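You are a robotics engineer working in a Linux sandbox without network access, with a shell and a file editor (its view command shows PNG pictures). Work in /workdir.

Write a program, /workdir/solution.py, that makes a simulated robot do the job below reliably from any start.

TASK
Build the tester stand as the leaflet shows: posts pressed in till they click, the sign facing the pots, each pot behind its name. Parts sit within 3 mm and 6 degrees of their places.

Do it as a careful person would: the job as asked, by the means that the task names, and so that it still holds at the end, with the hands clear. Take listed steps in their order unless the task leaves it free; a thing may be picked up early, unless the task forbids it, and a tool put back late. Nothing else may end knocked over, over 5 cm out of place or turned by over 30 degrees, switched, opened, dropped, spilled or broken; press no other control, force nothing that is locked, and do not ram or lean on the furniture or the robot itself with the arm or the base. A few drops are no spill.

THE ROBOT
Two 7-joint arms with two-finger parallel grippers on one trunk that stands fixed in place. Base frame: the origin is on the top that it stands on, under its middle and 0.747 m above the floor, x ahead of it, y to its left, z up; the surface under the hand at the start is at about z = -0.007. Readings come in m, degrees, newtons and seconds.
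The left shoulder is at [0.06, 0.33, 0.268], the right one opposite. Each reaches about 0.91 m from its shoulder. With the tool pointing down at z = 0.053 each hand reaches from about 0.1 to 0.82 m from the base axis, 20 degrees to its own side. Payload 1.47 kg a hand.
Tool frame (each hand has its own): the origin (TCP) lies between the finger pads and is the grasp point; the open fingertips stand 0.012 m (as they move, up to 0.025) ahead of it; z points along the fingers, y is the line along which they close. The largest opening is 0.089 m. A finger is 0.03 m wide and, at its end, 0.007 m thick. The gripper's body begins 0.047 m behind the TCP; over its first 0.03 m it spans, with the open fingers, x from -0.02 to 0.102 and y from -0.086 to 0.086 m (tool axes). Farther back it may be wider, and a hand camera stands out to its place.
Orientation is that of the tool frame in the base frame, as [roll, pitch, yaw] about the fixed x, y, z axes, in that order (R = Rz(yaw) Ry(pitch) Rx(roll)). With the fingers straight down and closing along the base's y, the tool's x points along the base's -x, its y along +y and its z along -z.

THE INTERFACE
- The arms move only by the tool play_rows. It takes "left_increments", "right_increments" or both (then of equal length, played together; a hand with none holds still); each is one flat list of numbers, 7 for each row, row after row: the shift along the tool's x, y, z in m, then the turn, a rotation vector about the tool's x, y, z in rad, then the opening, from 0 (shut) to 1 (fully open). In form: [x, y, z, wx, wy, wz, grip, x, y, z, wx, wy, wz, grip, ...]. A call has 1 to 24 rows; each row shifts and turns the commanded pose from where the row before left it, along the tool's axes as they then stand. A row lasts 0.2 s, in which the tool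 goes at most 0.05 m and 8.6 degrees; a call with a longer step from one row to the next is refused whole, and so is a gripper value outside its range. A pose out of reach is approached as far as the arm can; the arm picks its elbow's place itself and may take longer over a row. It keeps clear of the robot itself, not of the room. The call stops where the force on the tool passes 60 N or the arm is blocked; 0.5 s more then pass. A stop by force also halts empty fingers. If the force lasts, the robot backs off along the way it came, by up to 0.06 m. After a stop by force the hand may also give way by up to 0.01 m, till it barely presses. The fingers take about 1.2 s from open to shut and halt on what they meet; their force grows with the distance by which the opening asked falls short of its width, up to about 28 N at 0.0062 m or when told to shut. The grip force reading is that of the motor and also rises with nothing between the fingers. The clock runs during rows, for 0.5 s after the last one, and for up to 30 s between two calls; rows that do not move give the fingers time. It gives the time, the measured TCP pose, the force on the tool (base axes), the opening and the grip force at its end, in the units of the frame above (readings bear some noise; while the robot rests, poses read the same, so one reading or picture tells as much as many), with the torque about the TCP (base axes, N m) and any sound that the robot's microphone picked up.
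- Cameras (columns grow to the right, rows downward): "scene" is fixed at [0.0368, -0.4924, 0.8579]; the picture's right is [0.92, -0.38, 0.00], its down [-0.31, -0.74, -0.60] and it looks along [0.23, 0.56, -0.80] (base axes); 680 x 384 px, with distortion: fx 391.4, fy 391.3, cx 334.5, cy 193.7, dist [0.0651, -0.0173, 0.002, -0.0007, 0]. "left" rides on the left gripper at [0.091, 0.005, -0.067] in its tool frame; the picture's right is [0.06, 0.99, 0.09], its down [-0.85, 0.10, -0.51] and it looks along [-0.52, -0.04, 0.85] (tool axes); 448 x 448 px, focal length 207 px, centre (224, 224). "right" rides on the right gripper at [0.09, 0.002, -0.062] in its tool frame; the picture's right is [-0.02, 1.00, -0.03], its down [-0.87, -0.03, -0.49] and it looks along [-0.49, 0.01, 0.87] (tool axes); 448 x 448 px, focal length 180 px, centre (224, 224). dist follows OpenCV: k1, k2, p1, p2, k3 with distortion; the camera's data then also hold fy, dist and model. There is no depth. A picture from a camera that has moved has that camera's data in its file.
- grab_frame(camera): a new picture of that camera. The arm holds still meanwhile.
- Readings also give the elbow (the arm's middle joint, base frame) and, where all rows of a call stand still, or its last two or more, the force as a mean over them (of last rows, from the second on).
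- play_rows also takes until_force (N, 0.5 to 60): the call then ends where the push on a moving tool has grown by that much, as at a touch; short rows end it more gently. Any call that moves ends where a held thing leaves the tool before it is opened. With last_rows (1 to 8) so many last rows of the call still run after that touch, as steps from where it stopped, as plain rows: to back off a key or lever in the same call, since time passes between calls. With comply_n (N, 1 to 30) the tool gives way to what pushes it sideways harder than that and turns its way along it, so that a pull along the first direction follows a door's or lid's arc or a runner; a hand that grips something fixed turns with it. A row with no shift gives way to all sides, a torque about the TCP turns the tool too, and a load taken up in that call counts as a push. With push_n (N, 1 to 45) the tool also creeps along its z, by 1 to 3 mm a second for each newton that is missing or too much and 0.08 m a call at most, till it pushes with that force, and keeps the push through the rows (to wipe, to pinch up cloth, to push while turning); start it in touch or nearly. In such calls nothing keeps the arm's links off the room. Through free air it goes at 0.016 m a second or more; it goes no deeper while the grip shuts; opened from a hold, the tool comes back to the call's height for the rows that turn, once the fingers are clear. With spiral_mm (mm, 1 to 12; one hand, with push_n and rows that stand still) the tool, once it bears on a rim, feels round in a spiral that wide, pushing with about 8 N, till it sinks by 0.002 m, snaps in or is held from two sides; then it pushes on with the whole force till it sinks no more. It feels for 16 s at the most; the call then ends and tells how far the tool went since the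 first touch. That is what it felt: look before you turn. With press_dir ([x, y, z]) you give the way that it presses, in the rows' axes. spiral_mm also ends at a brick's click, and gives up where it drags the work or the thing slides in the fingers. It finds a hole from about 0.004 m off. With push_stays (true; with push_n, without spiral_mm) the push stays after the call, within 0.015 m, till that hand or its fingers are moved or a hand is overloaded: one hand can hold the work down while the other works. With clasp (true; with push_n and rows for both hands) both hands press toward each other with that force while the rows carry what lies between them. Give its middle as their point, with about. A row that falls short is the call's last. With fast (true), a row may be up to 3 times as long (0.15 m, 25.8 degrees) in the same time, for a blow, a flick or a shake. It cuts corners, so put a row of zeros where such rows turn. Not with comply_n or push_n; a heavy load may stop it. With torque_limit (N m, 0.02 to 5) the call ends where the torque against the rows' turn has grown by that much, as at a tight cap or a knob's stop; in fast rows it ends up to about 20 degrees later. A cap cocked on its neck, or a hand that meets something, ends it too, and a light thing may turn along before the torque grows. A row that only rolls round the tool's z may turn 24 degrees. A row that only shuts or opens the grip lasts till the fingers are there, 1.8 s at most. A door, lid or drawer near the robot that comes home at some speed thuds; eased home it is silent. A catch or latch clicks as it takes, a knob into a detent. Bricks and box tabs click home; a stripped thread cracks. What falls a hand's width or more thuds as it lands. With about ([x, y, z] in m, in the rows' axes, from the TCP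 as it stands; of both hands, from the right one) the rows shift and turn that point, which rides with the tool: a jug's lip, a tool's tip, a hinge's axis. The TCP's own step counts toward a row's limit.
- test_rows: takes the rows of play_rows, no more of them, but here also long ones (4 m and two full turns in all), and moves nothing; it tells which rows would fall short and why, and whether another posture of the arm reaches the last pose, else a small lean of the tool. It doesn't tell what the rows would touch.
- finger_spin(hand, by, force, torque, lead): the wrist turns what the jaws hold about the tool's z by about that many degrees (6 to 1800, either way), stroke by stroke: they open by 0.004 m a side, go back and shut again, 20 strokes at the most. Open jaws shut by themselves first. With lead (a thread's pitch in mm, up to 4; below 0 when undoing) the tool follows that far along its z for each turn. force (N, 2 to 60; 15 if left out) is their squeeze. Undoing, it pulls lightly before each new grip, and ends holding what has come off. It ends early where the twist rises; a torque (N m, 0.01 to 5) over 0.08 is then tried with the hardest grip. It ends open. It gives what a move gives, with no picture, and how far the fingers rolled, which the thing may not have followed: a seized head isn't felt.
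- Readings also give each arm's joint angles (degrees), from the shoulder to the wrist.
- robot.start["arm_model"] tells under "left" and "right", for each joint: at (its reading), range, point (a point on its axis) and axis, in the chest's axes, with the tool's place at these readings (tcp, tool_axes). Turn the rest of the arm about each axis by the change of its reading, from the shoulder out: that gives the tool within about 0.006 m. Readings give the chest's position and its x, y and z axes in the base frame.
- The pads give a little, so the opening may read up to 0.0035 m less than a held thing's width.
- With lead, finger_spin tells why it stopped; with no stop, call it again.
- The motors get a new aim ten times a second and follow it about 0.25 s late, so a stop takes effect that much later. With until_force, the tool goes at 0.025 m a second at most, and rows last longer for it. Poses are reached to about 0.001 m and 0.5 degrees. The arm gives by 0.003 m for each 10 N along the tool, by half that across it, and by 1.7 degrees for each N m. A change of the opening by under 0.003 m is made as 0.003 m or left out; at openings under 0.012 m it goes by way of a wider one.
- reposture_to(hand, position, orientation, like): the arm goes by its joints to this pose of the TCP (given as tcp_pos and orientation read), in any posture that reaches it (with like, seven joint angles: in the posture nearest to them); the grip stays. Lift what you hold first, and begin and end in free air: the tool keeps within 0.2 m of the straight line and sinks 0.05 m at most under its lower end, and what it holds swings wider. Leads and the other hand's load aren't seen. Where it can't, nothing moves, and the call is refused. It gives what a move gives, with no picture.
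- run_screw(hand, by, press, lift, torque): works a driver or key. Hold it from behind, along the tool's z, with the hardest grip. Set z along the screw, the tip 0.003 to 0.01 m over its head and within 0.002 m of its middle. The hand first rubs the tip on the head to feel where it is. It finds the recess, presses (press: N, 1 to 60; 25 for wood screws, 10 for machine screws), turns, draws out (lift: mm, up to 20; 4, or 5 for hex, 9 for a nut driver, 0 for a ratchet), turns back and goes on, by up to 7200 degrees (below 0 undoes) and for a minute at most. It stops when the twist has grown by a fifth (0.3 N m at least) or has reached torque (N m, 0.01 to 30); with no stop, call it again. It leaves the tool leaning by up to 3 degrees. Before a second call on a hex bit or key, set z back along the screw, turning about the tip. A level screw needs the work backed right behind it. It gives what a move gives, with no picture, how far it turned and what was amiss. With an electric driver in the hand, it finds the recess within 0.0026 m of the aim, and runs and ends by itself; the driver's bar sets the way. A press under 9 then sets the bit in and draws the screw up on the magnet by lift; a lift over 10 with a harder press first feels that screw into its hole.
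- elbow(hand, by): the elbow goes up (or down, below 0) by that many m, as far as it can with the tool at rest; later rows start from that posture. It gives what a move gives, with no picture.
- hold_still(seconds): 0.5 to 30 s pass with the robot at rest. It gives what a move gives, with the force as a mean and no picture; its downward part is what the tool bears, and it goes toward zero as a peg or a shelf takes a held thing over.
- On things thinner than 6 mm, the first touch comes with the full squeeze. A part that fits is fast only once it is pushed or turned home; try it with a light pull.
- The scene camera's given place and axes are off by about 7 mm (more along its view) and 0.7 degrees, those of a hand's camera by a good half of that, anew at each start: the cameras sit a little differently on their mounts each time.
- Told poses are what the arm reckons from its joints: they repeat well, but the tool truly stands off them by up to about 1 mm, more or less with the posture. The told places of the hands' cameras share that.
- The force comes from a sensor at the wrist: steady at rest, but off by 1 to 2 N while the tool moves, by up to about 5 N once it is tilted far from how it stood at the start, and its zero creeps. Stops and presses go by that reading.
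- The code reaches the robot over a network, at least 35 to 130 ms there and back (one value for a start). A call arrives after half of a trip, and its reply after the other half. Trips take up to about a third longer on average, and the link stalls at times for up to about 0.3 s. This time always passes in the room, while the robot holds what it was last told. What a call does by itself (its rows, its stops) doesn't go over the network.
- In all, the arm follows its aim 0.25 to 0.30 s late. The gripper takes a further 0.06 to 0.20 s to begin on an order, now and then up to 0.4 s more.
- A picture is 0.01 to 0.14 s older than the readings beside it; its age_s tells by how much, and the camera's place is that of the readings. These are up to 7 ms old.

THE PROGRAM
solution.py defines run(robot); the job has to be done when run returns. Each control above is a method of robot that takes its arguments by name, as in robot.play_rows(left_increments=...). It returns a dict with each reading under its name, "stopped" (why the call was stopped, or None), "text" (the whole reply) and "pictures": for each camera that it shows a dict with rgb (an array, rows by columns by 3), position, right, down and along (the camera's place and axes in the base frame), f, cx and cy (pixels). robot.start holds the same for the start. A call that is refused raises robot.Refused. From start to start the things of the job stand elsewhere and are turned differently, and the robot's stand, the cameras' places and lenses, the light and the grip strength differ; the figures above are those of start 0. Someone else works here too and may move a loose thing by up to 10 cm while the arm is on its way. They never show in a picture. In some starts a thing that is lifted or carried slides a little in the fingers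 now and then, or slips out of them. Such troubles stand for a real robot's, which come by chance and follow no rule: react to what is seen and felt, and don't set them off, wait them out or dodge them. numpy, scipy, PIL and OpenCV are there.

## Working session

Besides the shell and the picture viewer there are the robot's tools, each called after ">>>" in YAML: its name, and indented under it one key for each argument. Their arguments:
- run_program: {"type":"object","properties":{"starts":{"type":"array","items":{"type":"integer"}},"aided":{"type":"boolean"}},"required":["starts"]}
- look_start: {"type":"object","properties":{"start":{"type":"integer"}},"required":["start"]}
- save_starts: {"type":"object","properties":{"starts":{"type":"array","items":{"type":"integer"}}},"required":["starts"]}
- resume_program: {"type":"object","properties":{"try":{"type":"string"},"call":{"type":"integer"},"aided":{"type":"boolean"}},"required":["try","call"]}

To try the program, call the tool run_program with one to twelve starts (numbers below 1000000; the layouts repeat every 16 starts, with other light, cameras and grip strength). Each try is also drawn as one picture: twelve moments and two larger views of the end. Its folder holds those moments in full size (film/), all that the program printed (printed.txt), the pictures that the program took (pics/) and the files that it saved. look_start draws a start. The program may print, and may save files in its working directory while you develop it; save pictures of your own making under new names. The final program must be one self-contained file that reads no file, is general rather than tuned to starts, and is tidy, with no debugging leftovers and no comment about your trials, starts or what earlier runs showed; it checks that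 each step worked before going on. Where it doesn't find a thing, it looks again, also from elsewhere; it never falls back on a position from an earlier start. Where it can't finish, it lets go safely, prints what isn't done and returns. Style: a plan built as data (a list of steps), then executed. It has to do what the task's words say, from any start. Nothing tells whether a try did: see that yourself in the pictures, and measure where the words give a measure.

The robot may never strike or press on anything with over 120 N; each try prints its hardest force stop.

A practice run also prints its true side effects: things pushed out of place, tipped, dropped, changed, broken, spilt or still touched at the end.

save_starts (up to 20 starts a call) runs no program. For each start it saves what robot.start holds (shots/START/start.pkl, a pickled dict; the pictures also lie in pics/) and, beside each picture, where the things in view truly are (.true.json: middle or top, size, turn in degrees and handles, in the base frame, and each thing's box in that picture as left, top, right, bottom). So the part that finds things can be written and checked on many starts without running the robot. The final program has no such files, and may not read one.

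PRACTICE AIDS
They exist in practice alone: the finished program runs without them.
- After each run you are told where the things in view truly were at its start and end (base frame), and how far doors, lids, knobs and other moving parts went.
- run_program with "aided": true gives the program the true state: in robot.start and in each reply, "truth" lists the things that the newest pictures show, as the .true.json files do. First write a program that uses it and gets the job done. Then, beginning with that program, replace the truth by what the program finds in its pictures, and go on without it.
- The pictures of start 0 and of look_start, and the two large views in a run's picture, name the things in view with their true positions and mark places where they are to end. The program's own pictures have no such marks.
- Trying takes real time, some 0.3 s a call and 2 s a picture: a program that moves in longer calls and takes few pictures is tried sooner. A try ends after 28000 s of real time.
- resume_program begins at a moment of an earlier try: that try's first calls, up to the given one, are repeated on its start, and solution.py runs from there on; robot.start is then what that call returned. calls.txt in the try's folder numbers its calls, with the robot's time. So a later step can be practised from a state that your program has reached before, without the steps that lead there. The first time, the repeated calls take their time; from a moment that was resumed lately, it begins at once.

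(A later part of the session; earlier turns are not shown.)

```bash
cd /workdir && ls -la . src dev
```

```text
.:
total 60
drwxr-xr-x  9 agent agent 4096 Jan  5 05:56 .
drwxr-xr-x 22 root  root  4096 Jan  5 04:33 ..
drwxr-xr-x  2 agent agent 4096 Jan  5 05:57 dev
-rw-r--r--  1 agent agent  848 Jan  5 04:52 mont.py
drwxr-xr-x  2 agent agent 4096 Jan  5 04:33 pics
drwxr-xr-x 20 agent agent 4096 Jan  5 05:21 runs
drwxr-xr-x 38 agent agent 4096 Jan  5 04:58 shots
-rw-r--r--  1 agent agent 9287 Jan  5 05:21 solution.py
drwxr-xr-x  2 agent agent 4096 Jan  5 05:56 src
drwxr-xr-x  3 agent agent 4096 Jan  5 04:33 start0
-rw-r--r--  1 agent agent  816 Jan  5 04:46 tt.py
drwxr-xr-x  2 agent agent 4096 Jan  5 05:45 v

dev:
total 140
drwxr-xr-x 2 agent agent  4096 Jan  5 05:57 .
drwxr-xr-x 9 agent agent  4096 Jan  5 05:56 ..
-rw-r--r-- 1 agent agent  2637 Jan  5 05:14 c1.py
-rw-r--r-- 1 agent agent   575 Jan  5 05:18 c2.py
-rw-r--r-- 1 agent agent  1274 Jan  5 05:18 c3.py
-rw-r--r-- 1 agent agent  3490 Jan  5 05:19 c4.py
-rw-r--r-- 1 agent agent  9397 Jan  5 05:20 calib.pkl
-rw-r--r-- 1 agent agent   430 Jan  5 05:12 data.py
-rw-r--r-- 1 agent agent   251 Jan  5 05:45 dump.py
-rw-r--r-- 1 agent agent   912 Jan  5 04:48 e1.py
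-rw-r--r-- 1 agent agent   986 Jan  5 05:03 e2.py
-rw-r--r-- 1 agent agent   872 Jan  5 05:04 e3.py
-rw-r--r-- 1 agent agent  1166 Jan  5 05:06 e4.py
-rw-r--r-- 1 agent agent  4539 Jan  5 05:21 e5.py
-rw-r--r-- 1 agent agent   494 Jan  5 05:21 k13.py
-rw-r--r-- 1 agent agent  2121 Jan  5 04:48 lib0.py
-rw-r--r-- 1 agent agent  4254 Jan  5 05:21 lib1.py
-rw-r--r-- 1 agent agent  1043 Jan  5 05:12 r1.py
-rw-r--r-- 1 agent agent  1311 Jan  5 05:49 r2.py
-rw-r--r-- 1 agent agent 29802 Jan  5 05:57 res.pkl
-rw-r--r-- 1 agent agent  2049 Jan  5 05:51 s1.py
-rw-r--r-- 1 agent agent  2277 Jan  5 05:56 t1.py
-rw-r--r-- 1 agent agent  4495 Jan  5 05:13 vis1.py

src:
total 36
drwxr-xr-x 2 agent agent  4096 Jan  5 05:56 .
drwxr-xr-x 9 agent agent  4096 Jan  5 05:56 ..
-rw-r--r-- 1 agent agent 11843 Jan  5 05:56 a_geometry.py
-rw-r--r-- 1 agent agent 15788 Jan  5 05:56 b_vision.py
```

```bash
cd /workdir && cat src/a_geometry.py
```

```text
"""Builds the tester stand: two posts, the top shelf, the sign, the cup and three pots.

Every part is found by fitting its outline to pictures of the hand cameras, which are first
calibrated on the stand's base. PLAN, at the end of the file, lists the steps.
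"""
import itertools
from collections import namedtuple
from functools import cached_property

import cv2
import numpy as np
from numpy.linalg import inv, norm
from scipy.optimize import least_squares
from scipy.spatial.transform import Rotation

MM = 1e-3
DEG = np.pi / 180
UP = np.array([0.0, 0.0, 1.0])


# ---------------------------------------------------------------- poses (4 x 4 matrices)

def frame(axes, origin):
    pose = np.eye(4)
    pose[:3, :3], pose[:3, 3] = axes[:3, :3], origin
    return pose


def shift(x, y, z):
    return frame(np.eye(3), (x, y, z))


def twist(x):
    """The pose of a shift x[:3] and a rotation vector x[3:6]."""
    return frame(cv2.Rodrigues(np.asarray(x[3:6], float))[0], x[:3])


def rx(degrees):
    return twist([0, 0, 0, degrees * DEG, 0, 0])


def ry(degrees):
    return twist([0, 0, 0, 0, degrees * DEG, 0])


def rz(degrees):
    return twist([0, 0, 0, 0, 0, degrees * DEG])


def apply(pose, points):
    """Points carried by a pose, or by each of a stack of poses."""
    moved = np.asarray(points) @ np.swapaxes(pose[..., :3, :3], -1, -2)
    return moved + (pose[:3, 3] if pose.ndim == 2 else pose[:, None, :3, 3])


def place(pose):
    return pose[..., :3, 3]


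def raised(pose, height):
    return shift(0, 0, height) @ pose


def unit(vector):
    return vector / (norm(vector, axis=-1, keepdims=True) + 1e-12)


def heading(vector):
    return np.arctan2(vector[1], vector[0]) / DEG


def wrap(degrees):
    return (degrees + 180) % 360 - 180


def angle(a, b):
    return np.arctan2(norm(np.cross(a, b)), np.dot(a, b)) / DEG


def swing(a, b):
    """The rotation vector of the shortest turn from direction a to direction b."""
    return unit(np.cross(a, b)) * angle(a, b) * DEG


def aligned(pose, axis, direction):
    """The pose turned about its origin till the given axis has that direction."""
    return frame(twist([0, 0, 0, *swing(pose[:3, axis], direction)]) @ pose, place(pose))


def grid(*axes):
    return np.stack(np.meshgrid(*axes, indexing="ij"), -1).reshape(-1, len(axes)).astype(float)


def span(low, high, step):
    return np.linspace(low, high, int(np.ceil((high - low) / step - 1e-6)) + 1)


def spread(turns, origins):
    """The stack of poses with each of the turns at each of the origins."""
    poses = np.tile(np.asarray(turns), (len(origins), 1, 1))
    poses[:, :3, 3] += np.repeat(origins, len(turns), 0)
    return poses


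# ---------------------------------------------------------------- shapes
# An edge is a row of six numbers: a point and the direction in which the edge runs there.

def line(a, b, trim=1.5 * MM):
    a, b = np.array(a, float), np.array(b, float)
    length, along = norm(b - a), unit(b - a)
    trim = min(trim, length / 3)
    t = span(trim, length - trim, 2.5 * MM)[:, None]
    return np.c_[a + t * along, 0 * t + along]


def ring(x, y, z, radius):
    a = np.linspace(0, 2 * np.pi, max(16, int(radius * 2.4 / MM)), endpoint=False)
    return np.c_[x + radius * np.cos(a), y + radius * np.sin(a), z + 0 * a, -np.sin(a), np.cos(a), 0 * a]


def rectangle(x, y, z, a, b, trim=1.5 * MM):
    ends = [(x - a, y - b, z), (x + a, y - b, z), (x + a, y + b, z), (x - a, y + b, z)]
    return np.vstack([line(ends[i - 1], ends[i], trim) for i in range(4)])


def facing(edges, eye):
    """How squarely the outer wall under each edge of a level outline faces the eye."""
    to_eye = unit(eye - edges[:, :3])
    return to_eye[:, 0] * edges[:, 4] - to_eye[:, 1] * edges[:, 3]


def box_corners(boxes):
    return np.vstack([grid(*box.T) for box in boxes])


def box_gaps(boxes, points):
    """The least distance of the points from each box, below 0 where one lies inside."""
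    if not len(points):
        return np.ones(len(boxes))
    out = np.maximum(boxes[:, None, 0] - points, points - boxes[:, None, 1])
    return (norm(np.maximum(out, 0), axis=2) + np.minimum(out.max(2), 0)).min(1)


def boxes_hide(boxes, eye, points):
    t = (boxes[:, :, None] - eye) / (points - eye + 1e-12)
    enter, leave = t.min(1).max(2), t.max(1).min(2)
    return ((enter < leave) & (enter < 1) & (enter > 0)).any(0)


Tint = namedtuple("Tint", "hue saturation value")
WOOD = Tint((15, 75), (0.2, 0.9), (0.1, 1))
DARK_BROWN = Tint((-5, 50), (0.25, 1), (0.06, 0.5))
ORANGE_BROWN = Tint((5, 50), (0.42, 1), (0.1, 1))
GREEN = Tint((75, 145), (0.33, 1), (0.08, 1))
PURPLE = Tint((245, 335), (0.13, 1), (0.06, 1))
GREY = Tint((-25, 335), (0, 0.33), (0.05, 0.85))
PAPER = Tint((-25, 335), (0, 0.3), (0.4, 1))


class Round:
    """A turned part: cylinders (bottom, top, radius) along z, about its middle."""
    sections = ()
    shows_top = True
    reversible = False

    def __init__(self, scale, tint):
        self.tint = tint
        self.cylinders = np.array(self.sections) * scale * MM
        self.half = self.cylinders[-1, 1]
        self.radius = self.cylinders[:, 2].max()
        self.cloud = np.vstack([ring(0, 0, z, r)[::2, :3] for low, high, r in self.cylinders
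                                for z in span(low, high, 5 * MM)]
                               + [ring(0, 0, self.half, self.cylinders[-1, 2] * k)[::2, :3] for k in (0.3, 0.65)])
        self.skin = np.array(self.skin_mm) * scale * MM
        self.width = self.width_mm * scale * MM

    def hides(self, eye, points, beyond=1.0):
        d, hidden = points - eye + 1e-12, np.zeros(len(points), bool)
        a, b = (d[:, :2] ** 2).sum(1), d[:, :2] @ eye[:2]
        for low, high, radius in self.cylinders + np.array([0.25, -0.25, -0.25]) * MM:
            root = np.sqrt(np.maximum(b * b - a * (eye[:2] @ eye[:2] - radius ** 2), 0))
            caps = (np.array([[low], [high]]) - eye[2]) / d[:, 2]
            enter, leave = np.maximum((-b - root) / a, caps.min(0)), np.minimum((root - b) / a, caps.max(0))
            hidden |= (enter < leave) & (enter < beyond) & (enter > 0)
        return hidden

    def edges(self, eye):
        edges = []
        for low, high, radius in self.cylinders:
            edges += [ring(0, 0, low, radius), ring(0, 0, high, radius)]
            for side in (-1, 1) if norm(eye[:2]) > 1.3 * radius else ():
                a = heading(eye) * DEG + side * np.arccos(radius / norm(eye[:2]))
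                x, y = radius * np.cos(a), radius * np.sin(a)
                edges.append(line((x, y, low), (x, y, high)))
        edges = np.vstack(edges)
        top = self.shows_top & (edges[:, 2] > self.half - 1e-6) & (eye[2] > self.half)
        return edges[top | ~self.hides(eye, edges[:, :3], np.inf)]


class Post(Round):
    sections = ((-36, -25, 4.5), (-25, 25, 11), (25, 36, 4.5))
    skin_mm = ((0, 0, 0), (0, 0, -17), (0, 0, 17), (0, 0, -8), (0, 0, 8))
    width_mm = 22
    shows_top = False
    reversible = True


class Cup(Round):
    sections = ((-22.5, -0.5, 18), (-0.5, 2, 21.3), (2, 22.5, 19.6))
    skin_mm = ((0, 0, 12), (11, 0, 12), (-11, 0, 12), (0, 11, 12), (0, -11, 12), (0, 0, -10))
    width_mm = 39


class Pot(Round):
    sections = ((-20, 7, 20.7), (7, 20, 22))
    skin_mm = ((17, 0, 17), (-17, 0, 17), (9, 15, 17), (9, -15, 17), (-9, 15, 17), (-9, -15, 17))
    width_mm = 43.5


class Board:
    """A flat part: boxes about its middle, with holes and prints in its top."""
    tint = WOOD
    boxes_mm = holes_mm = slots_mm = prints_mm = skin_mm = ()

    def __init__(self, scale):
        k = self.k = scale * MM
        self.boxes = np.array(self.boxes_mm) * k
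        a, b, self.half = self.boxes[0, 1]
        self.width = 2 * b
        self.skin = np.array(self.skin_mm) * k
        self.cloud = np.vstack([grid(*[span(low, high, self.grain) for low, high in box.T]) for box in self.boxes])
        self.outline = rectangle(0, 0, self.half, a, b)
        self.marks = np.vstack(
            [np.zeros((0, 6))] + [ring(x * k, y * k, self.half, r * k) for x, y, r in self.holes_mm]
            + [rectangle(x * k, y * k, self.half, p * k, q * k, 3 * MM) for x, y, p, q in self.prints_mm])

    def hides(self, eye, points):
        return boxes_hide(self.boxes, eye, points)

    def edges(self, eye):
        wall = facing(self.outline, eye)
        return np.vstack([self.outline[(wall < 0.02) | (wall > 0.2)], self.marks])


class Base(Board):
    """x runs along the row of pots, to the right of someone who reads the names; y away from them."""
    grain = 9 * MM
    boxes_mm = (((-125, -78, -9), (125, 78, 9)),)
    holes_mm = ((-95, 46, 5.2), (95, 46, 5.2))
    recesses_mm = ((-75, -26, 23.4), (0, -26, 23.4), (75, -26, 23.4))
    prints_mm = ((-75, -64, 33.7, 9.8), (0, -64, 33.7, 9.8), (75, -64, 33.7, 9.8))
    skin_mm = grid((-112, -37, 37, 112), (-30, 10), [9])

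    def edges(self, eye):
        rims = np.vstack([ring(x, y, self.half, r) for x, y, r in np.array(self.recesses_mm) * self.k])
        return np.vstack([super().edges(eye), rims[facing(rims, eye) > 0]])


class Shelf(Board):
    grain = 6 * MM
    boxes_mm = (((-115, -26, -6), (115, 26, 6)),)
    holes_mm = ((52, 0, 19), (-95, 0, 5.4), (95, 0, 5.4))
    prints_mm = ((-30, 0, 40.8, 3.3),)
    skin_mm = grid((-100, -60, -20, 20, 85), (-16, 16), [6])


class Holder(Board):
    """One of the blocks on the tray in which the posts are kept."""
    tint = GREY
    grain = 3 * MM
    boxes_mm = (((-13, -13, -8), (13, 13, 8)),)
    holes_mm = ((0, 0, 5.5),)
    skin_mm = grid((-8, 8), (-8, 8), [8])


class Sign(Board):
    """Stands in its x-z plane, with the tab below and the lettering toward -y."""
    tint = PURPLE
    grain = 6 * MM
    boxes_mm = (((-60, -2.5, -27), (60, 2.5, 39)), ((-40, -2.5, -39), (40, 2.5, -27)))
    skin_mm = grid((0, -48, 48), [0], (10, -12, 29))
    rim_mm = (((53, 39), (-53, 39)), ((-60, 32), (-60, -27)), ((-60, -27), (-40, -27)), ((-40, -27), (-40, -39)),
              ((-40, -39), (40, -39)), ((40, -39), (40, -27)), ((40, -27), (60, -27)), ((60, -27), (60, 32)))

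    def edges(self, eye):
        edges = np.vstack([line((a[0], 0, a[1]), (b[0], 0, b[1])) for a, b in np.array(self.rim_mm) * self.k])
        to_eye = eye - edges[:, :3]
        rim_in_view = to_eye[:, 0] * edges[:, 5] - to_eye[:, 2] * edges[:, 3] > 0
        across = np.array([0, self.width / 2, 0, 0, 0, 0])
        if abs(eye[1]) < self.width:
            return np.vstack([edges[rim_in_view] + across, edges[rim_in_view] - across])
        return edges + np.where(rim_in_view, -1, 1)[:, None] * np.sign(eye[1]) * across


Thing = namedtuple("Thing", "part pose")


def cloud_of(things):
    return np.vstack([np.zeros((0, 3))] + [apply(pose, part.cloud) for part, pose in things])


FULL_OPENING = 0.0887
FINGER_BOXES = 6


def fingertip(opening):
    """How far the fingertips stand ahead of the TCP: they swing forward as they shut."""
    return np.sqrt(0.055 ** 2 - (opening / 2 - 0.0089) ** 2) - 0.0305


def hand_boxes(opening):
    """The hand as boxes in the tool frame: fingers first, then links, body, camera and wrist."""
    h, t = opening / 2 / MM, fingertip(opening) / MM
    halves = np.array([((-11, h, t - 5), (11, h + 6.5, t)), ((-16, h, t - 41), (16, h + 6.5, t - 3.5)),
                       ((-9, h, t - 41), (9, h + 9.5, t - 9)), ((-16, h, t - 56), (16, h + 16, t - 39)),
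                       ((-16, min(h, 20), t - 75), (16, h + 30, t - 54))])
    mirrored = np.sort(halves * (1, -1, 1), axis=1)
    wide = max(56, h + 42)
    body = [((-21, -wide, -100), (21, wide, -47)), ((-60, -56, -150), (40, 56, -77)),
            ((66, -25, -115), (122, 25, -47)), ((20, -15, -135), (100, 15, -85)), ((-50, -50, -290), (50, 50, -150))]
    return np.vstack([np.stack([halves, mirrored], 1).reshape(-1, 2, 3), body]) * MM
```

```bash
cd /workdir && cat src/b_vision.py
```

```text
# ---------------------------------------------------------------- pictures

def sample(image, pixels, how=cv2.INTER_LINEAR):
    where = np.ascontiguousarray(pixels, np.float32).reshape(len(pixels), -1, 2)
    return cv2.remap(image, where, None, how).reshape(pixels.shape[:-1] + image.shape[2:])


class View:
    """A picture of a hand camera; `mount` corrects the camera's told pose."""

    def __init__(self, picture, tool, opening, mount):
        self.image = cv2.GaussianBlur(np.asarray(picture["rgb"], np.float32), (0, 0), 0.7)
        axes = np.c_[picture["right"], picture["down"], picture["along"]]
        self.told = frame(Rotation.from_matrix(axes).as_matrix(), picture["position"])
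        self.focal, self.centre = picture["f"], np.array([picture["cx"], picture["cy"]]) - 0.5
        self.tool, self.opening = tool, opening
        self.masks = {}
        self.remount(mount)

    def remount(self, mount):
        self.camera = self.told @ mount
        self.inverse, self.eye = inv(self.camera), place(self.camera)
        free = np.zeros(self.image.shape[:2], np.uint8)
        free[3:-3, 3:-3] = 1
        self.inside = free > 0
        self.hand = hand_boxes(self.opening)[:11]
        for box in self.hand + np.array([[-MM], [MM]]):
            outline = np.clip(self.pixels(apply(self.tool, box_corners([box]))), -3000, 3000)
            cv2.fillConvexPoly(free, cv2.convexHull(outline.round().astype(np.int32)), 0)
        self.free = free > 0

    def lens(self, points):
        return self.focal * points[..., :2] / np.maximum(points[..., 2:], MM) + self.centre

    def pixels(self, points):
        return self.lens(apply(self.inverse, points))

    def on_level(self, pixels, z):
        """Where the rays through the pixels meet the height z."""
        rays = np.c_[(pixels - self.centre) / self.focal, np.ones(len(pixels))] @ self.camera[:3, :3].T
        return self.eye + rays * (z - self.eye[2]) / np.minimum(rays[:, 2:], -1e-3)

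    def index(self, pixels):
        rows, columns = self.free.shape
        return (np.clip(pixels[..., 1] + 0.5, 0, rows - 1).astype(int),
                np.clip(pixels[..., 0] + 0.5, 0, columns - 1).astype(int))

    @cached_property
    def hsv(self):
        hsv = cv2.cvtColor(self.image / 255, cv2.COLOR_RGB2HSV)
        hsv[..., 0] = (hsv[..., 0] + 25) % 360 - 25
        return hsv

    def mask(self, tint):
        if tint not in self.masks:
            low, high = np.array(tint).T
            mask = cv2.medianBlur(((self.hsv >= low) & (self.hsv <= high + 1e-3)).all(2).astype(np.uint8), 3)
            self.masks[tint] = cv2.morphologyEx(mask, cv2.MORPH_CLOSE, np.ones((5, 5))) > 0
        return self.masks[tint]

    @cached_property
    def edge_distance(self):
        """For each of eight directions, each pixel's distance from an edge that runs across it."""
        image = cv2.GaussianBlur(self.image, (0, 0), 0.6)
        gx, gy = cv2.Sobel(image, -1, 1, 0) / 8, cv2.Sobel(image, -1, 0, 1) / 8
        xx, xy, yy = (gx * gx).sum(2), (gx * gy).sum(2), (gy * gy).sum(2)
        turn = 0.5 * np.arctan2(2 * xy, xx - yy)
        steep = 1000 * np.sqrt(xx + yy) / (20 + image.mean(2))
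        edges = cv2.Canny((steep * np.cos(turn)).astype(np.int16), (steep * np.sin(turn)).astype(np.int16),
                          28, 55, L2gradient=True) > 0
        return np.stack([cv2.distanceTransform((~edges | (abs(np.sin(turn - k * np.pi / 8)) > 0.38)).astype(np.uint8),
                                               cv2.DIST_L2, 3) for k in range(8)])

    def nearness(self, poses, edges, tolerance):
        """For each pose, how near the edges come to edges of the picture (0 to 1)."""
        scores = [np.zeros(0)]
        for start in range(0, len(poses), 2000):
            stack = self.inverse @ poses[start:start + 2000]
            pixels = self.lens(apply(stack, edges[:, :3]))
            along = self.lens(apply(stack, edges[:, :3] + 1e-4 * edges[:, 3:])) - pixels
            k = np.round(np.arctan2(along[..., 0], -along[..., 1]) * 8 / np.pi).astype(int) % 8
            at = self.index(pixels)
            near = 1 / (1 + (self.edge_distance[(k, *at)] / tolerance) ** 2)
            scores.append(np.where(self.free[at], near, 0.35).mean(1))
        return np.concatenate(scores)

    def sees(self, points, others=()):
        """Which points are in the picture, behind neither the hand nor the other things."""
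        back = inv(self.tool)
        seen = self.inside[self.index(self.pixels(points))]
        seen &= ~boxes_hide(self.hand, apply(back, self.eye), apply(back, points + MM * unit(self.eye - points)))
        for part, pose in others:
            back = inv(pose)
            seen &= ~part.hides(apply(back, self.eye), apply(back, points + 4 * MM * unit(self.eye - points)))
        return seen

    def match(self, pose, edges, reach):
        """For each edge: the likeliest edge of the picture within reach pixels across it."""
        pixels = self.pixels(apply(pose, edges[:, :3]))
        along = unit(self.pixels(apply(pose, edges[:, :3] + 1e-4 * edges[:, 3:])) - pixels)
        across = np.c_[-along[:, 1], along[:, 0]]
        steps = np.arange(-reach - 1, reach + 1.01, 0.5)
        where = pixels[:, None] + across[:, None] * steps[:, None]
        colours = sum(sample(self.image, where + along[:, None] * k) for k in (-1, 0, 1)) / 3
        steep = norm(colours[:, 2:] - colours[:, :-2], axis=2) / (20 + colours.mean((1, 2)))[:, None]
        middle, steps = steep[:, 1:-1], steps[2:-2]
        peak = (middle >= steep[:, 2:]) & (middle > steep[:, :-2]) & self.inside[self.index(where[:, 2:-2])]
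        rows, best = np.arange(len(edges)), np.argmax(np.sqrt(middle) * peak * np.exp(-0.5 * (steps / reach) ** 2), 1)
        a, b, c = (steep[rows, best + k] for k in range(3))
        offset = steps[best] + 0.5 * np.clip(0.5 * (a - c) / np.minimum(a - 2 * b + c, -1e-9), -1, 1)
        weight = np.clip((b - 0.02) / 0.05, 0, 1) * peak[rows, best]
        return Match(edges[:, :3], pixels + across * offset[:, None], across, offset, weight)


Match = namedtuple("Match", "points pixels across offset weight")
Found = namedtuple("Found", "score pose")


# ---------------------------------------------------------------- fitting a part to pictures

def edges_in_view(part, pose, view, others):
    edges = part.edges(apply(inv(pose), view.eye))
    seen = view.sees(apply(pose, edges[:, :3]), others)
    return edges[seen], seen.mean()


def fit(part, pose, views, leeway, others=(), reaches=(5, 4, 3, 2, 2), axes=None):
    """Draws a pose onto the pictures' edges.

    leeway holds how far it may be off in each of six ways (mm, degrees), about the part's middle
    and along the given axes, else along those of the room.
    """
    pivot = frame(np.eye(3) if axes is None else axes, place(pose))
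    rest, x = inv(pivot) @ pose, np.zeros(6)
    stiffness = (np.array(leeway) * np.repeat([MM, DEG], 3)) ** -2.0
    for reach in reaches:
        pose = pivot @ twist(x) @ rest
        seen = [(view, edges_in_view(part, pose, view, others)[0]) for view in views]
        matches = [(view, view.match(pose, edges, reach)) for view, edges in seen if len(edges) > 5]
        if not matches:
            break

        def misses(x):
            moved = pivot @ twist(x) @ rest
            return np.concatenate([((view.pixels(apply(moved, m.points)) - m.pixels) * m.across).sum(1)
                                   for view, m in matches])

        miss = misses(x)
        slope = np.stack([(misses(x + 1e-5 * e) - miss) / 1e-5 for e in np.eye(6)], 1)
        for _ in range(3):
            weight = np.concatenate([m.weight for _, m in matches]) / (1 + (2 * miss / reach) ** 2) ** 2
            step = np.linalg.solve(slope.T @ (slope * weight[:, None]) + np.diag(stiffness),
                                   slope.T @ (weight * miss) + stiffness * x)
            x, miss = x - step, miss - slope @ step
    return pivot @ twist(x) @ rest


def agreement(part, pose, view, others=(), within=1.1):
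    """How well a picture bears a pose out (0 to 1), and what share of the part it shows."""
    edges, share = edges_in_view(part, pose, view, others)
    if len(edges) < 10:
        return 0.0, 0.0
    match = view.match(pose, edges, 2)
    at = view.index(view.pixels(apply(pose, part.skin)))
    open_skin = view.free[at] & view.sees(apply(pose, part.skin), others)
    coloured = (view.mask(part.tint)[at][open_skin].sum() + 0.5) / (open_skin.sum() + 0.5)
    return float(np.mean(match.weight * (abs(match.offset) < within)) * min(1, coloured / 0.7)), share


def judge(part, pose, views, others=()):
    """The agreement over several pictures; a part that few of them show counts less."""
    scores, shares = np.array([agreement(part, pose, view, others) for view in views]).T
    return Found(float(scores @ shares / max(shares.sum(), 0.6 * min(len(views), 2))), pose)


def nearness(part, poses, view, tolerance=2.5, count=50):
    """View.nearness for a part, whose outline depends on the side that it is seen from."""
    eyes = ((view.eye - place(poses))[:, None] @ poses[:, :3, :3])[:, 0]
    if isinstance(part, Round):
        spins = np.tile(np.eye(4), (len(poses), 1, 1))
        x, y = unit(eyes[:, :2] + 1e-9).T
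        spins[:, 0, 0], spins[:, 0, 1], spins[:, 1, 0], spins[:, 1, 1] = x, -y, y, x
        poses, eyes = poses @ spins, np.c_[norm(eyes[:, :2], axis=1), 0 * x, eyes[:, 2]]
        sides = np.round(np.arctan2(eyes[:, 2], eyes[:, 0]) / (10 * DEG))
    else:
        sides = (eyes > 0) @ (1, 2, 4)
    scores = np.zeros(len(poses))
    for side in np.unique(sides):
        edges = part.edges(eyes[sides == side].mean(0))
        scores[sides == side] = view.nearness(poses[sides == side], edges[::max(1, len(edges) // count)], tolerance)
    return scores


def peaks(poses, scores, count, apart):
    """The best poses, no two of them closer together than apart."""
    best = []
    while len(best) < count and len(poses):
        best.append(poses[scores.argmax()])
        far = norm(place(poses) - place(best[-1]), axis=1) > apart
        poses, scores = poses[far], scores[far]
    return best


def coloured(tint, points, views):
    """For each row of points: in how many pictures they show, and what share has the tint there."""
    shown = right = 0
    for view in views:
        at = view.index(view.pixels(points))
        shown, right = shown + view.free[at].mean(1), right + (view.free[at] & view.mask(tint)[at]).mean(1)
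    return shown, right / np.maximum(shown, 1e-6)


def resting_ways(part):
    """The ways in which a part may rest: its turns, and the height of its middle over its foot."""
    if isinstance(part, Round):
        lying = [rz(a) @ ry(90) for a in range(0, 180 if part.reversible else 360, 12)]
        ways = [([np.eye(4)], part.half), (lying, part.radius)]
        return ways if part.reversible else ways + [([rx(180)], part.half)]
    if isinstance(part, Sign):
        return [([rz(a) for a in range(0, 180, 4)], part.half),
                ([rz(a) @ rx(90) for a in range(0, 360, 5)], part.width / 2)]
    return [([rz(a) for a in range(0, 90, 10)], part.half)]


def guesses_by_tint(part, views, spots, table):
    """Likely poses over the spots, for each way of resting in turn."""
    for turns, height in resting_ways(part):
        origins = np.vstack([np.c_[spots, np.full(len(spots), table + height + k * MM)] for k in (3, 10, 18)])
        around = 0.7 * part.skin if len(turns) == 1 else grid((-8 * MM, 0, 8 * MM), (-8 * MM, 0, 8 * MM), [0])
        shown, share = coloured(part.tint, origins[:, None] + around, views)
        keep = np.flatnonzero((shown > 1.2) & (share > 0.2))
        poses = spread(turns, origins[keep[np.argsort(-share[keep], kind="stable")[:400000 // len(turns)]]])
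        poses = poses[coloured(part.tint, apply(poses, part.skin), views)[1] > 0.65]
        if len(poses):
            yield peaks(poses, sum(nearness(part, poses, view, count=30) for view in views), 8, 8 * MM)


def shelf_guesses(part, views, spots, table):
    """Likely poses of the shelf: laid every way round the circles that may be its big hole."""
    x, _, radius = np.array(part.holes_mm[0]) * part.k
    turns = [rz(a) @ ry(b) @ shift(-x, 0, -part.half) for a in range(0, 360, 2) for b in (-7, 0, 7)]
    circles = spread([np.eye(4)], np.vstack([np.c_[spots, np.full(len(spots), table + k * MM)] for k in (15, 23, 31, 39)]))
    scores = sum(view.nearness(circles, ring(0, 0, 0, radius)[::3], 2.5) for view in views)
    poses = spread(turns, place(np.array(peaks(circles, scores, 24, 7 * MM))))
    yield peaks(poses, sum(nearness(part, poses, view, 3, 80) for view in views), 5, 6 * MM)


def search(part, views, spots, table, others=(), wanted=1, enough=0.6):
    """The poses in which the pictures show the part over any of the spots, best first."""
    found = []
    for guesses in (shelf_guesses if isinstance(part, Shelf) else guesses_by_tint)(part, views, spots, table):
        for pose in guesses:
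            pose = fit(part, pose, views, (8, 8, 8, 3, 3, 6), others, (6, 4, 3))
            found.append(judge(part, fit(part, pose, views, (8, 8, 8, 8, 8, 8), others, (3, 2, 2)), views, others))
        found = sorted((f for f in found if f.score > enough and f.pose[2, 3] > table), key=lambda f: -f.score)
        found = [f for i, f in enumerate(found)
                 if all(norm(place(f.pose) - place(g.pose)) > max(0.8 * part.width, 0.017) for g in found[:i])]
        if sum(f.score > enough + 0.12 for f in found) >= wanted:
            break
    return found


# ---------------------------------------------------------------- the base and the cameras

def find_base(view, base, level, sizes):
    """The base in one picture, sought from its green name. Its distance goes with its size."""
    count, labels, stats, _ = cv2.connectedComponentsWithStats(view.mask(GREEN).astype(np.uint8))
    poses = []
    for label in 1 + np.argsort(-stats[1:, cv2.CC_STAT_AREA])[:5]:
        points = view.on_level(np.argwhere(labels == label)[:, ::-1], level)
        (x, y), (a, b), turn = cv2.minAreaRect((points[:, :2] / MM).astype(np.float32))
        if 45 < max(a, b) < 95 and 10 < min(a, b) < 32:
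            turns = [rz(turn + 90 * (a < b) + flip + more) @ shift(-p * base.k, -q * base.k, -base.half)
                     for flip in (0, 180) for more in range(-8, 9) for p, q, _, _ in base.prints_mm]
            poses.append(spread(turns, view.eye + (np.array([x * MM, y * MM, level]) - view.eye) / sizes[:, None]))
    if not poses:
        return Found(0.0, None)
    poses = np.vstack(poses)
    found = []
    for pose in peaks(poses, nearness(base, poses, view, 3, 150), 3, 4 * MM):
        pose = fit(base, pose, [view], (20, 20, 20, 0.1, 0.1, 3), reaches=(8, 6, 5, 4))
        pose = fit(base, pose, [view], (20, 20, 20, 2, 2, 2), reaches=(4, 3, 2, 2))
        found.append(judge(base, pose, [view]))
    return max(found, key=lambda f: f.score)


def solve_mount(views, poses):
    """The camera's mount, the base's pose and the kit's scale from the base as each picture shows it."""
    points = [edges_in_view(Base(1), pose, view, ())[0][:, :3] for view, pose in zip(views, poses)]
    pixels = [view.pixels(apply(pose, p)) for view, pose, p in zip(views, poses, points)]

    def misses(x):
        stand = shift(*x[6:9]) @ rz(x[9])
        return np.concatenate([(view.lens(apply(inv(view.told @ twist(x)) @ stand, p * x[10])) - q).ravel()
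                               for view, p, q in zip(views, points, pixels)])

    result = least_squares(misses, np.r_[np.zeros(6), place(poses[0]), heading(poses[0][:3, 0]), 1], method="lm")
    x = result.x
    return twist(x), shift(*x[6:9]) @ rz(x[9]), x[10], np.sqrt(np.mean(result.fun ** 2))
```

```bash
cd /workdir && cat dev/lib1.py; cat dev/t1.py; cat dev/data.py
```

```text
import numpy as np, cv2, pickle
from scipy.spatial.transform import Rotation as Rot
np.set_printoptions(precision=4,suppress=True,linewidth=200)
def rz(a): return Rot.from_euler('z',a,degrees=True).as_matrix()
def ry(a): return Rot.from_euler('y',a,degrees=True).as_matrix()
def rx(a): return Rot.from_euler('x',a,degrees=True).as_matrix()
DOWN=np.diag([-1.,1,-1]); UP=np.array([0,0,1.])
def down(yaw=0,lean=0,roll=0): return rz(yaw)@ry(-lean)@rx(roll)@DOWN
def tip(w): return np.sqrt(0.055**2-(w/2-0.0089)**2)-0.030
def swing_yaw(R):
    ax=np.cross(-UP,R[:,2]); n=np.linalg.norm(ax)
    sw=ax/max(n,1e-9)*np.arctan2(n,-R[2,2])
    F=Rot.from_rotvec(-sw).as_matrix()@R@DOWN
    return sw,np.degrees(np.arctan2(F[1,0],F[0,0]))
LOG=[]
class Arm:
    def __init__(s,robot,name):
        s.r=robot; s.n=name; s.side=1 if name=='left' else -1; s.S=np.array([0.06,0.33*s.side,0.268])
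        s.grip=min(1,robot.start[name+'_opening']/0.0887); s.take(robot.start); s.sync()
    def sync(s): s.cp,s.cR=s.p.copy(),s.R.copy()
    def take(s,rep):
        s.rep=rep; s.q=rep[s.n+'_joint angles']
        s.p=np.array(rep[s.n+'_tcp_pos']); s.R=Rot.from_euler('xyz',rep[s.n+'_orientation'],degrees=True).as_matrix()
        s.open=rep[s.n+'_opening']; s.F=np.array(rep[s.n+'_contact_force'])
    def az(s,p,R):
        w=p-0.247*R[:,2]-s.S; return np.degrees(np.arctan2(w[1],w[0]))
    def path(s,p,R,step=0.04,turn=8):
        p=np.array(p,float); s0,y0=swing_yaw(s.cR); s1,y1=swing_yaw(R)
        dy=(y1-y0+180)%360-180; da=s.az(p,R)-s.az(s.cp,s.cR)
        if abs(dy)>20 or abs(da)>20: dy=min((dy-360,dy,dy+360),key=lambda d:abs(s.q[6]+s.side*(d-da)))
        n=int(np.ceil(max(1e-6,np.linalg.norm(p-s.cp)/step,(abs(dy)+np.degrees(np.linalg.norm(s1-s0)))/turn)))
        return [(s.cp+(p-s.cp)*t,Rot.from_rotvec(s0+(s1-s0)*t).as_matrix()@rz(y0+dy*t)@DOWN) for t in np.arange(1,n+1)/n]
    def play(s,poses,**kw):
        for i in range(0,len(poses),24):
            rows=[]
            for p,R in poses[i:i+24]:
                rows+=[*(s.cR.T@(p-s.cp)),*Rot.from_matrix(s.cR.T@R).as_rotvec(),s.grip]; s.cp,s.cR=p,R
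            rep=s.r.play_rows(**{s.n+'_increments':[float(v) for v in rows]},**kw); s.take(rep)
            extra={k:v for k,v in rep.items() if not k.startswith(('left_','right_','chest','head','left joints','right joints')) and k not in('text','t','truth','pictures') and v is not None}
            if extra: print('   ',extra)
            if rep['stopped'] or 'push_n' in kw or np.linalg.norm(s.p-s.cp)>0.02: s.sync(); break
        return rep
    def go(s,p,R=None,step=0.04,still=1,say=True,**kw):
        R=s.cR if R is None else R
        P=s.path(p,R,step); rep=s.play(P+P[-1:]*still,**kw)
        if say or np.linalg.norm(s.p-p)>0.002: print(s.n,rep['t'],s.p,'err',np.round((s.p-p)*1000,1),np.round(np.degrees(Rot.from_matrix(s.R@R.T).as_rotvec()),1),'F',s.F,'o',s.open,np.round(s.q).astype(int))
        return rep
    def setgrip(s,w,n=1):
        s.grip=min(1,max(0,w/0.0887)); return s.play([(s.cp,s.cR)]*n)
    def natural(s,p,R):
        az=s.az(np.array(p),R); j7=(s.side*(swing_yaw(R)[1]-az))%360-180
        rep=s.r.reposture_to(hand=s.n,position=[float(v) for v in p],orientation=[float(v) for v in Rot.from_matrix(R).as_euler('xyz',degrees=True)],like=[-s.side*az,-35,0,145,0,70,j7])
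        s.take(rep); s.cp,s.cR=np.array(p,float),R; print('natural',s.n,rep['t'],s.q,s.p-p,rep['stopped'])
    def shot(s,tag=''):
        rep=s.r.grab_frame(camera=s.n); pic=rep['pictures'][s.n]
        LOG.append(dict(tag=tag,hand=s.n,pic=pic,p=s.p,R=s.R,open=s.open,truth=rep.get('truth'),q=s.q))
        return rep
    def look(s,target,yaw,dist,lean=0,roll=0,tag='',ahead=18):
        R=down(yaw,lean,roll); ray=np.array([-np.sin(np.radians(ahead)),0,np.cos(np.radians(ahead))])
        p=np.array(target)-R@(np.array([0.089,0,-0.064])+ray*dist)
        d=(p-s.S)[:2]; r=np.linalg.norm(d)
        if r<0.21: p[:2]=s.S[:2]+d/r*0.21
        s.go(p,R,say=False); return s.shot(tag)
    def park(s): s.go([0.22,0.53*s.side,0.25],down(s.side*140),say=False)
    def begin(s):
        s.go([0.33,0.22*s.side,0.28],say=False); s.natural([0.32,0.25*s.side,0.28],down(40*s.side))
def save(): pickle.dump(LOG,open('log.pkl','wb')); print(' '*2000)
import sys,time; sys.path.insert(0,'dev')
from data import RUNS,load
import pickle
exec(open('src/a_geometry.py').read()+open('src/b_vision.py').read())
np.set_printoptions(precision=1,suppress=True,linewidth=200)
cal=pickle.load(open('dev/calib.pkl','rb'))
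def mk(run,e): return View(e['pic'],frame(e['R'],e['p']),e['open'],cal[run,e['hand']][2])
def draw(v,things,sc=2,others=()):
    im=cv2.resize((255*(v.image[...,::-1]/255)**.7).astype(np.uint8),None,fx=sc,fy=sc,interpolation=cv2.INTER_CUBIC)
    cs,_=cv2.findContours(cv2.resize(v.free.astype(np.uint8),None,fx=sc,fy=sc,interpolation=0),0,2); cv2.drawContours(im,cs,-1,(255,128,0),1)
    for part,T in things:
        E,_=edges_in_view(part,T,v,others)
        if len(E)<3: continue
        m=v.match(T,E,2)
        for p,a,b in zip(v.pixels(apply(T,E[:,:3])),m.weight,m.offset):
            cv2.circle(im,tuple(int(round(q)) for q in (p+.5)*sc-.5),1 if sc>1.3 else 0,(0,255,0) if a>.5 and abs(b)<1.1 else (0,0,255),-1)
    return im
if __name__=='__main__':
  RES={}
  for run in RUNS:
    log,Tr=load(run); B,s,_=cal[run,'right']; table=B[2,3]-.018*s; print(run)
    for name,part,hand,tr,n in (('post',Post(s,DARK_BROWN),'right',Tr['posts'],2),('cup',Cup(s,GREY),'right',[Tr['spatula cup']],1),('green',Pot(s,GREEN),'right',[Tr['lemongrass tester']],1),
        ('warm',Pot(s,ORANGE_BROWN),'right',[Tr['turmeric tester'],Tr['vanilla tester']],2),('shelf',Shelf(s),'left',[Tr['top shelf']],1),('sign',Sign(s),'left',[Tr['sign']],1),('holder',Holder(s),'right',[],2)):
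        if len(sys.argv)>1 and name not in sys.argv: continue
        views=[mk(run,e) for e in log if e['hand']==hand and e['tag']=='tray']
        spots=grid(span(.08,.46,.003),B[1,3]+(span(-.5,.1,.003) if hand=='right' else span(0,.55,.003)))
        t=time.time(); F=search(part,views,spots,table,wanted=n,enough=.45); RES[run,name]=F; o=[]
        for f in F[:n+1]:
            d=min(((place(f.pose)-x['centre'])*1e3 for x in tr),key=norm) if tr else (place(f.pose)-[0,0,table])*1e3
            o.append('%.2f %s t%.0f'%(f.score,d if norm(d)<8 or not tr else 'FALSE',angle(f.pose[:3,2],UP)))
        print('  ',name,'%.1fs'%(time.time()-t),' | '.join(o))
  pickle.dump({k:[tuple(f) for f in F] for k,F in RES.items()},open('dev/res.pkl','wb'))
import pickle,glob,numpy as np
from scipy.spatial.transform import Rotation as Rot
RUNS=['runs/007_start3']+sorted(glob.glob('runs/008_*'),key=lambda s:int(s.split('start')[1]))
def load(run):
    log=pickle.load(open(run+'/log.pkl','rb')); T={}
    for e in log:
        ps=[t for t in e['truth'] or [] if t['name']=='post']
        if len(ps)==2: T['posts']=ps
        for t in e['truth'] or []: T[t['name']]=t
    return log,T
```

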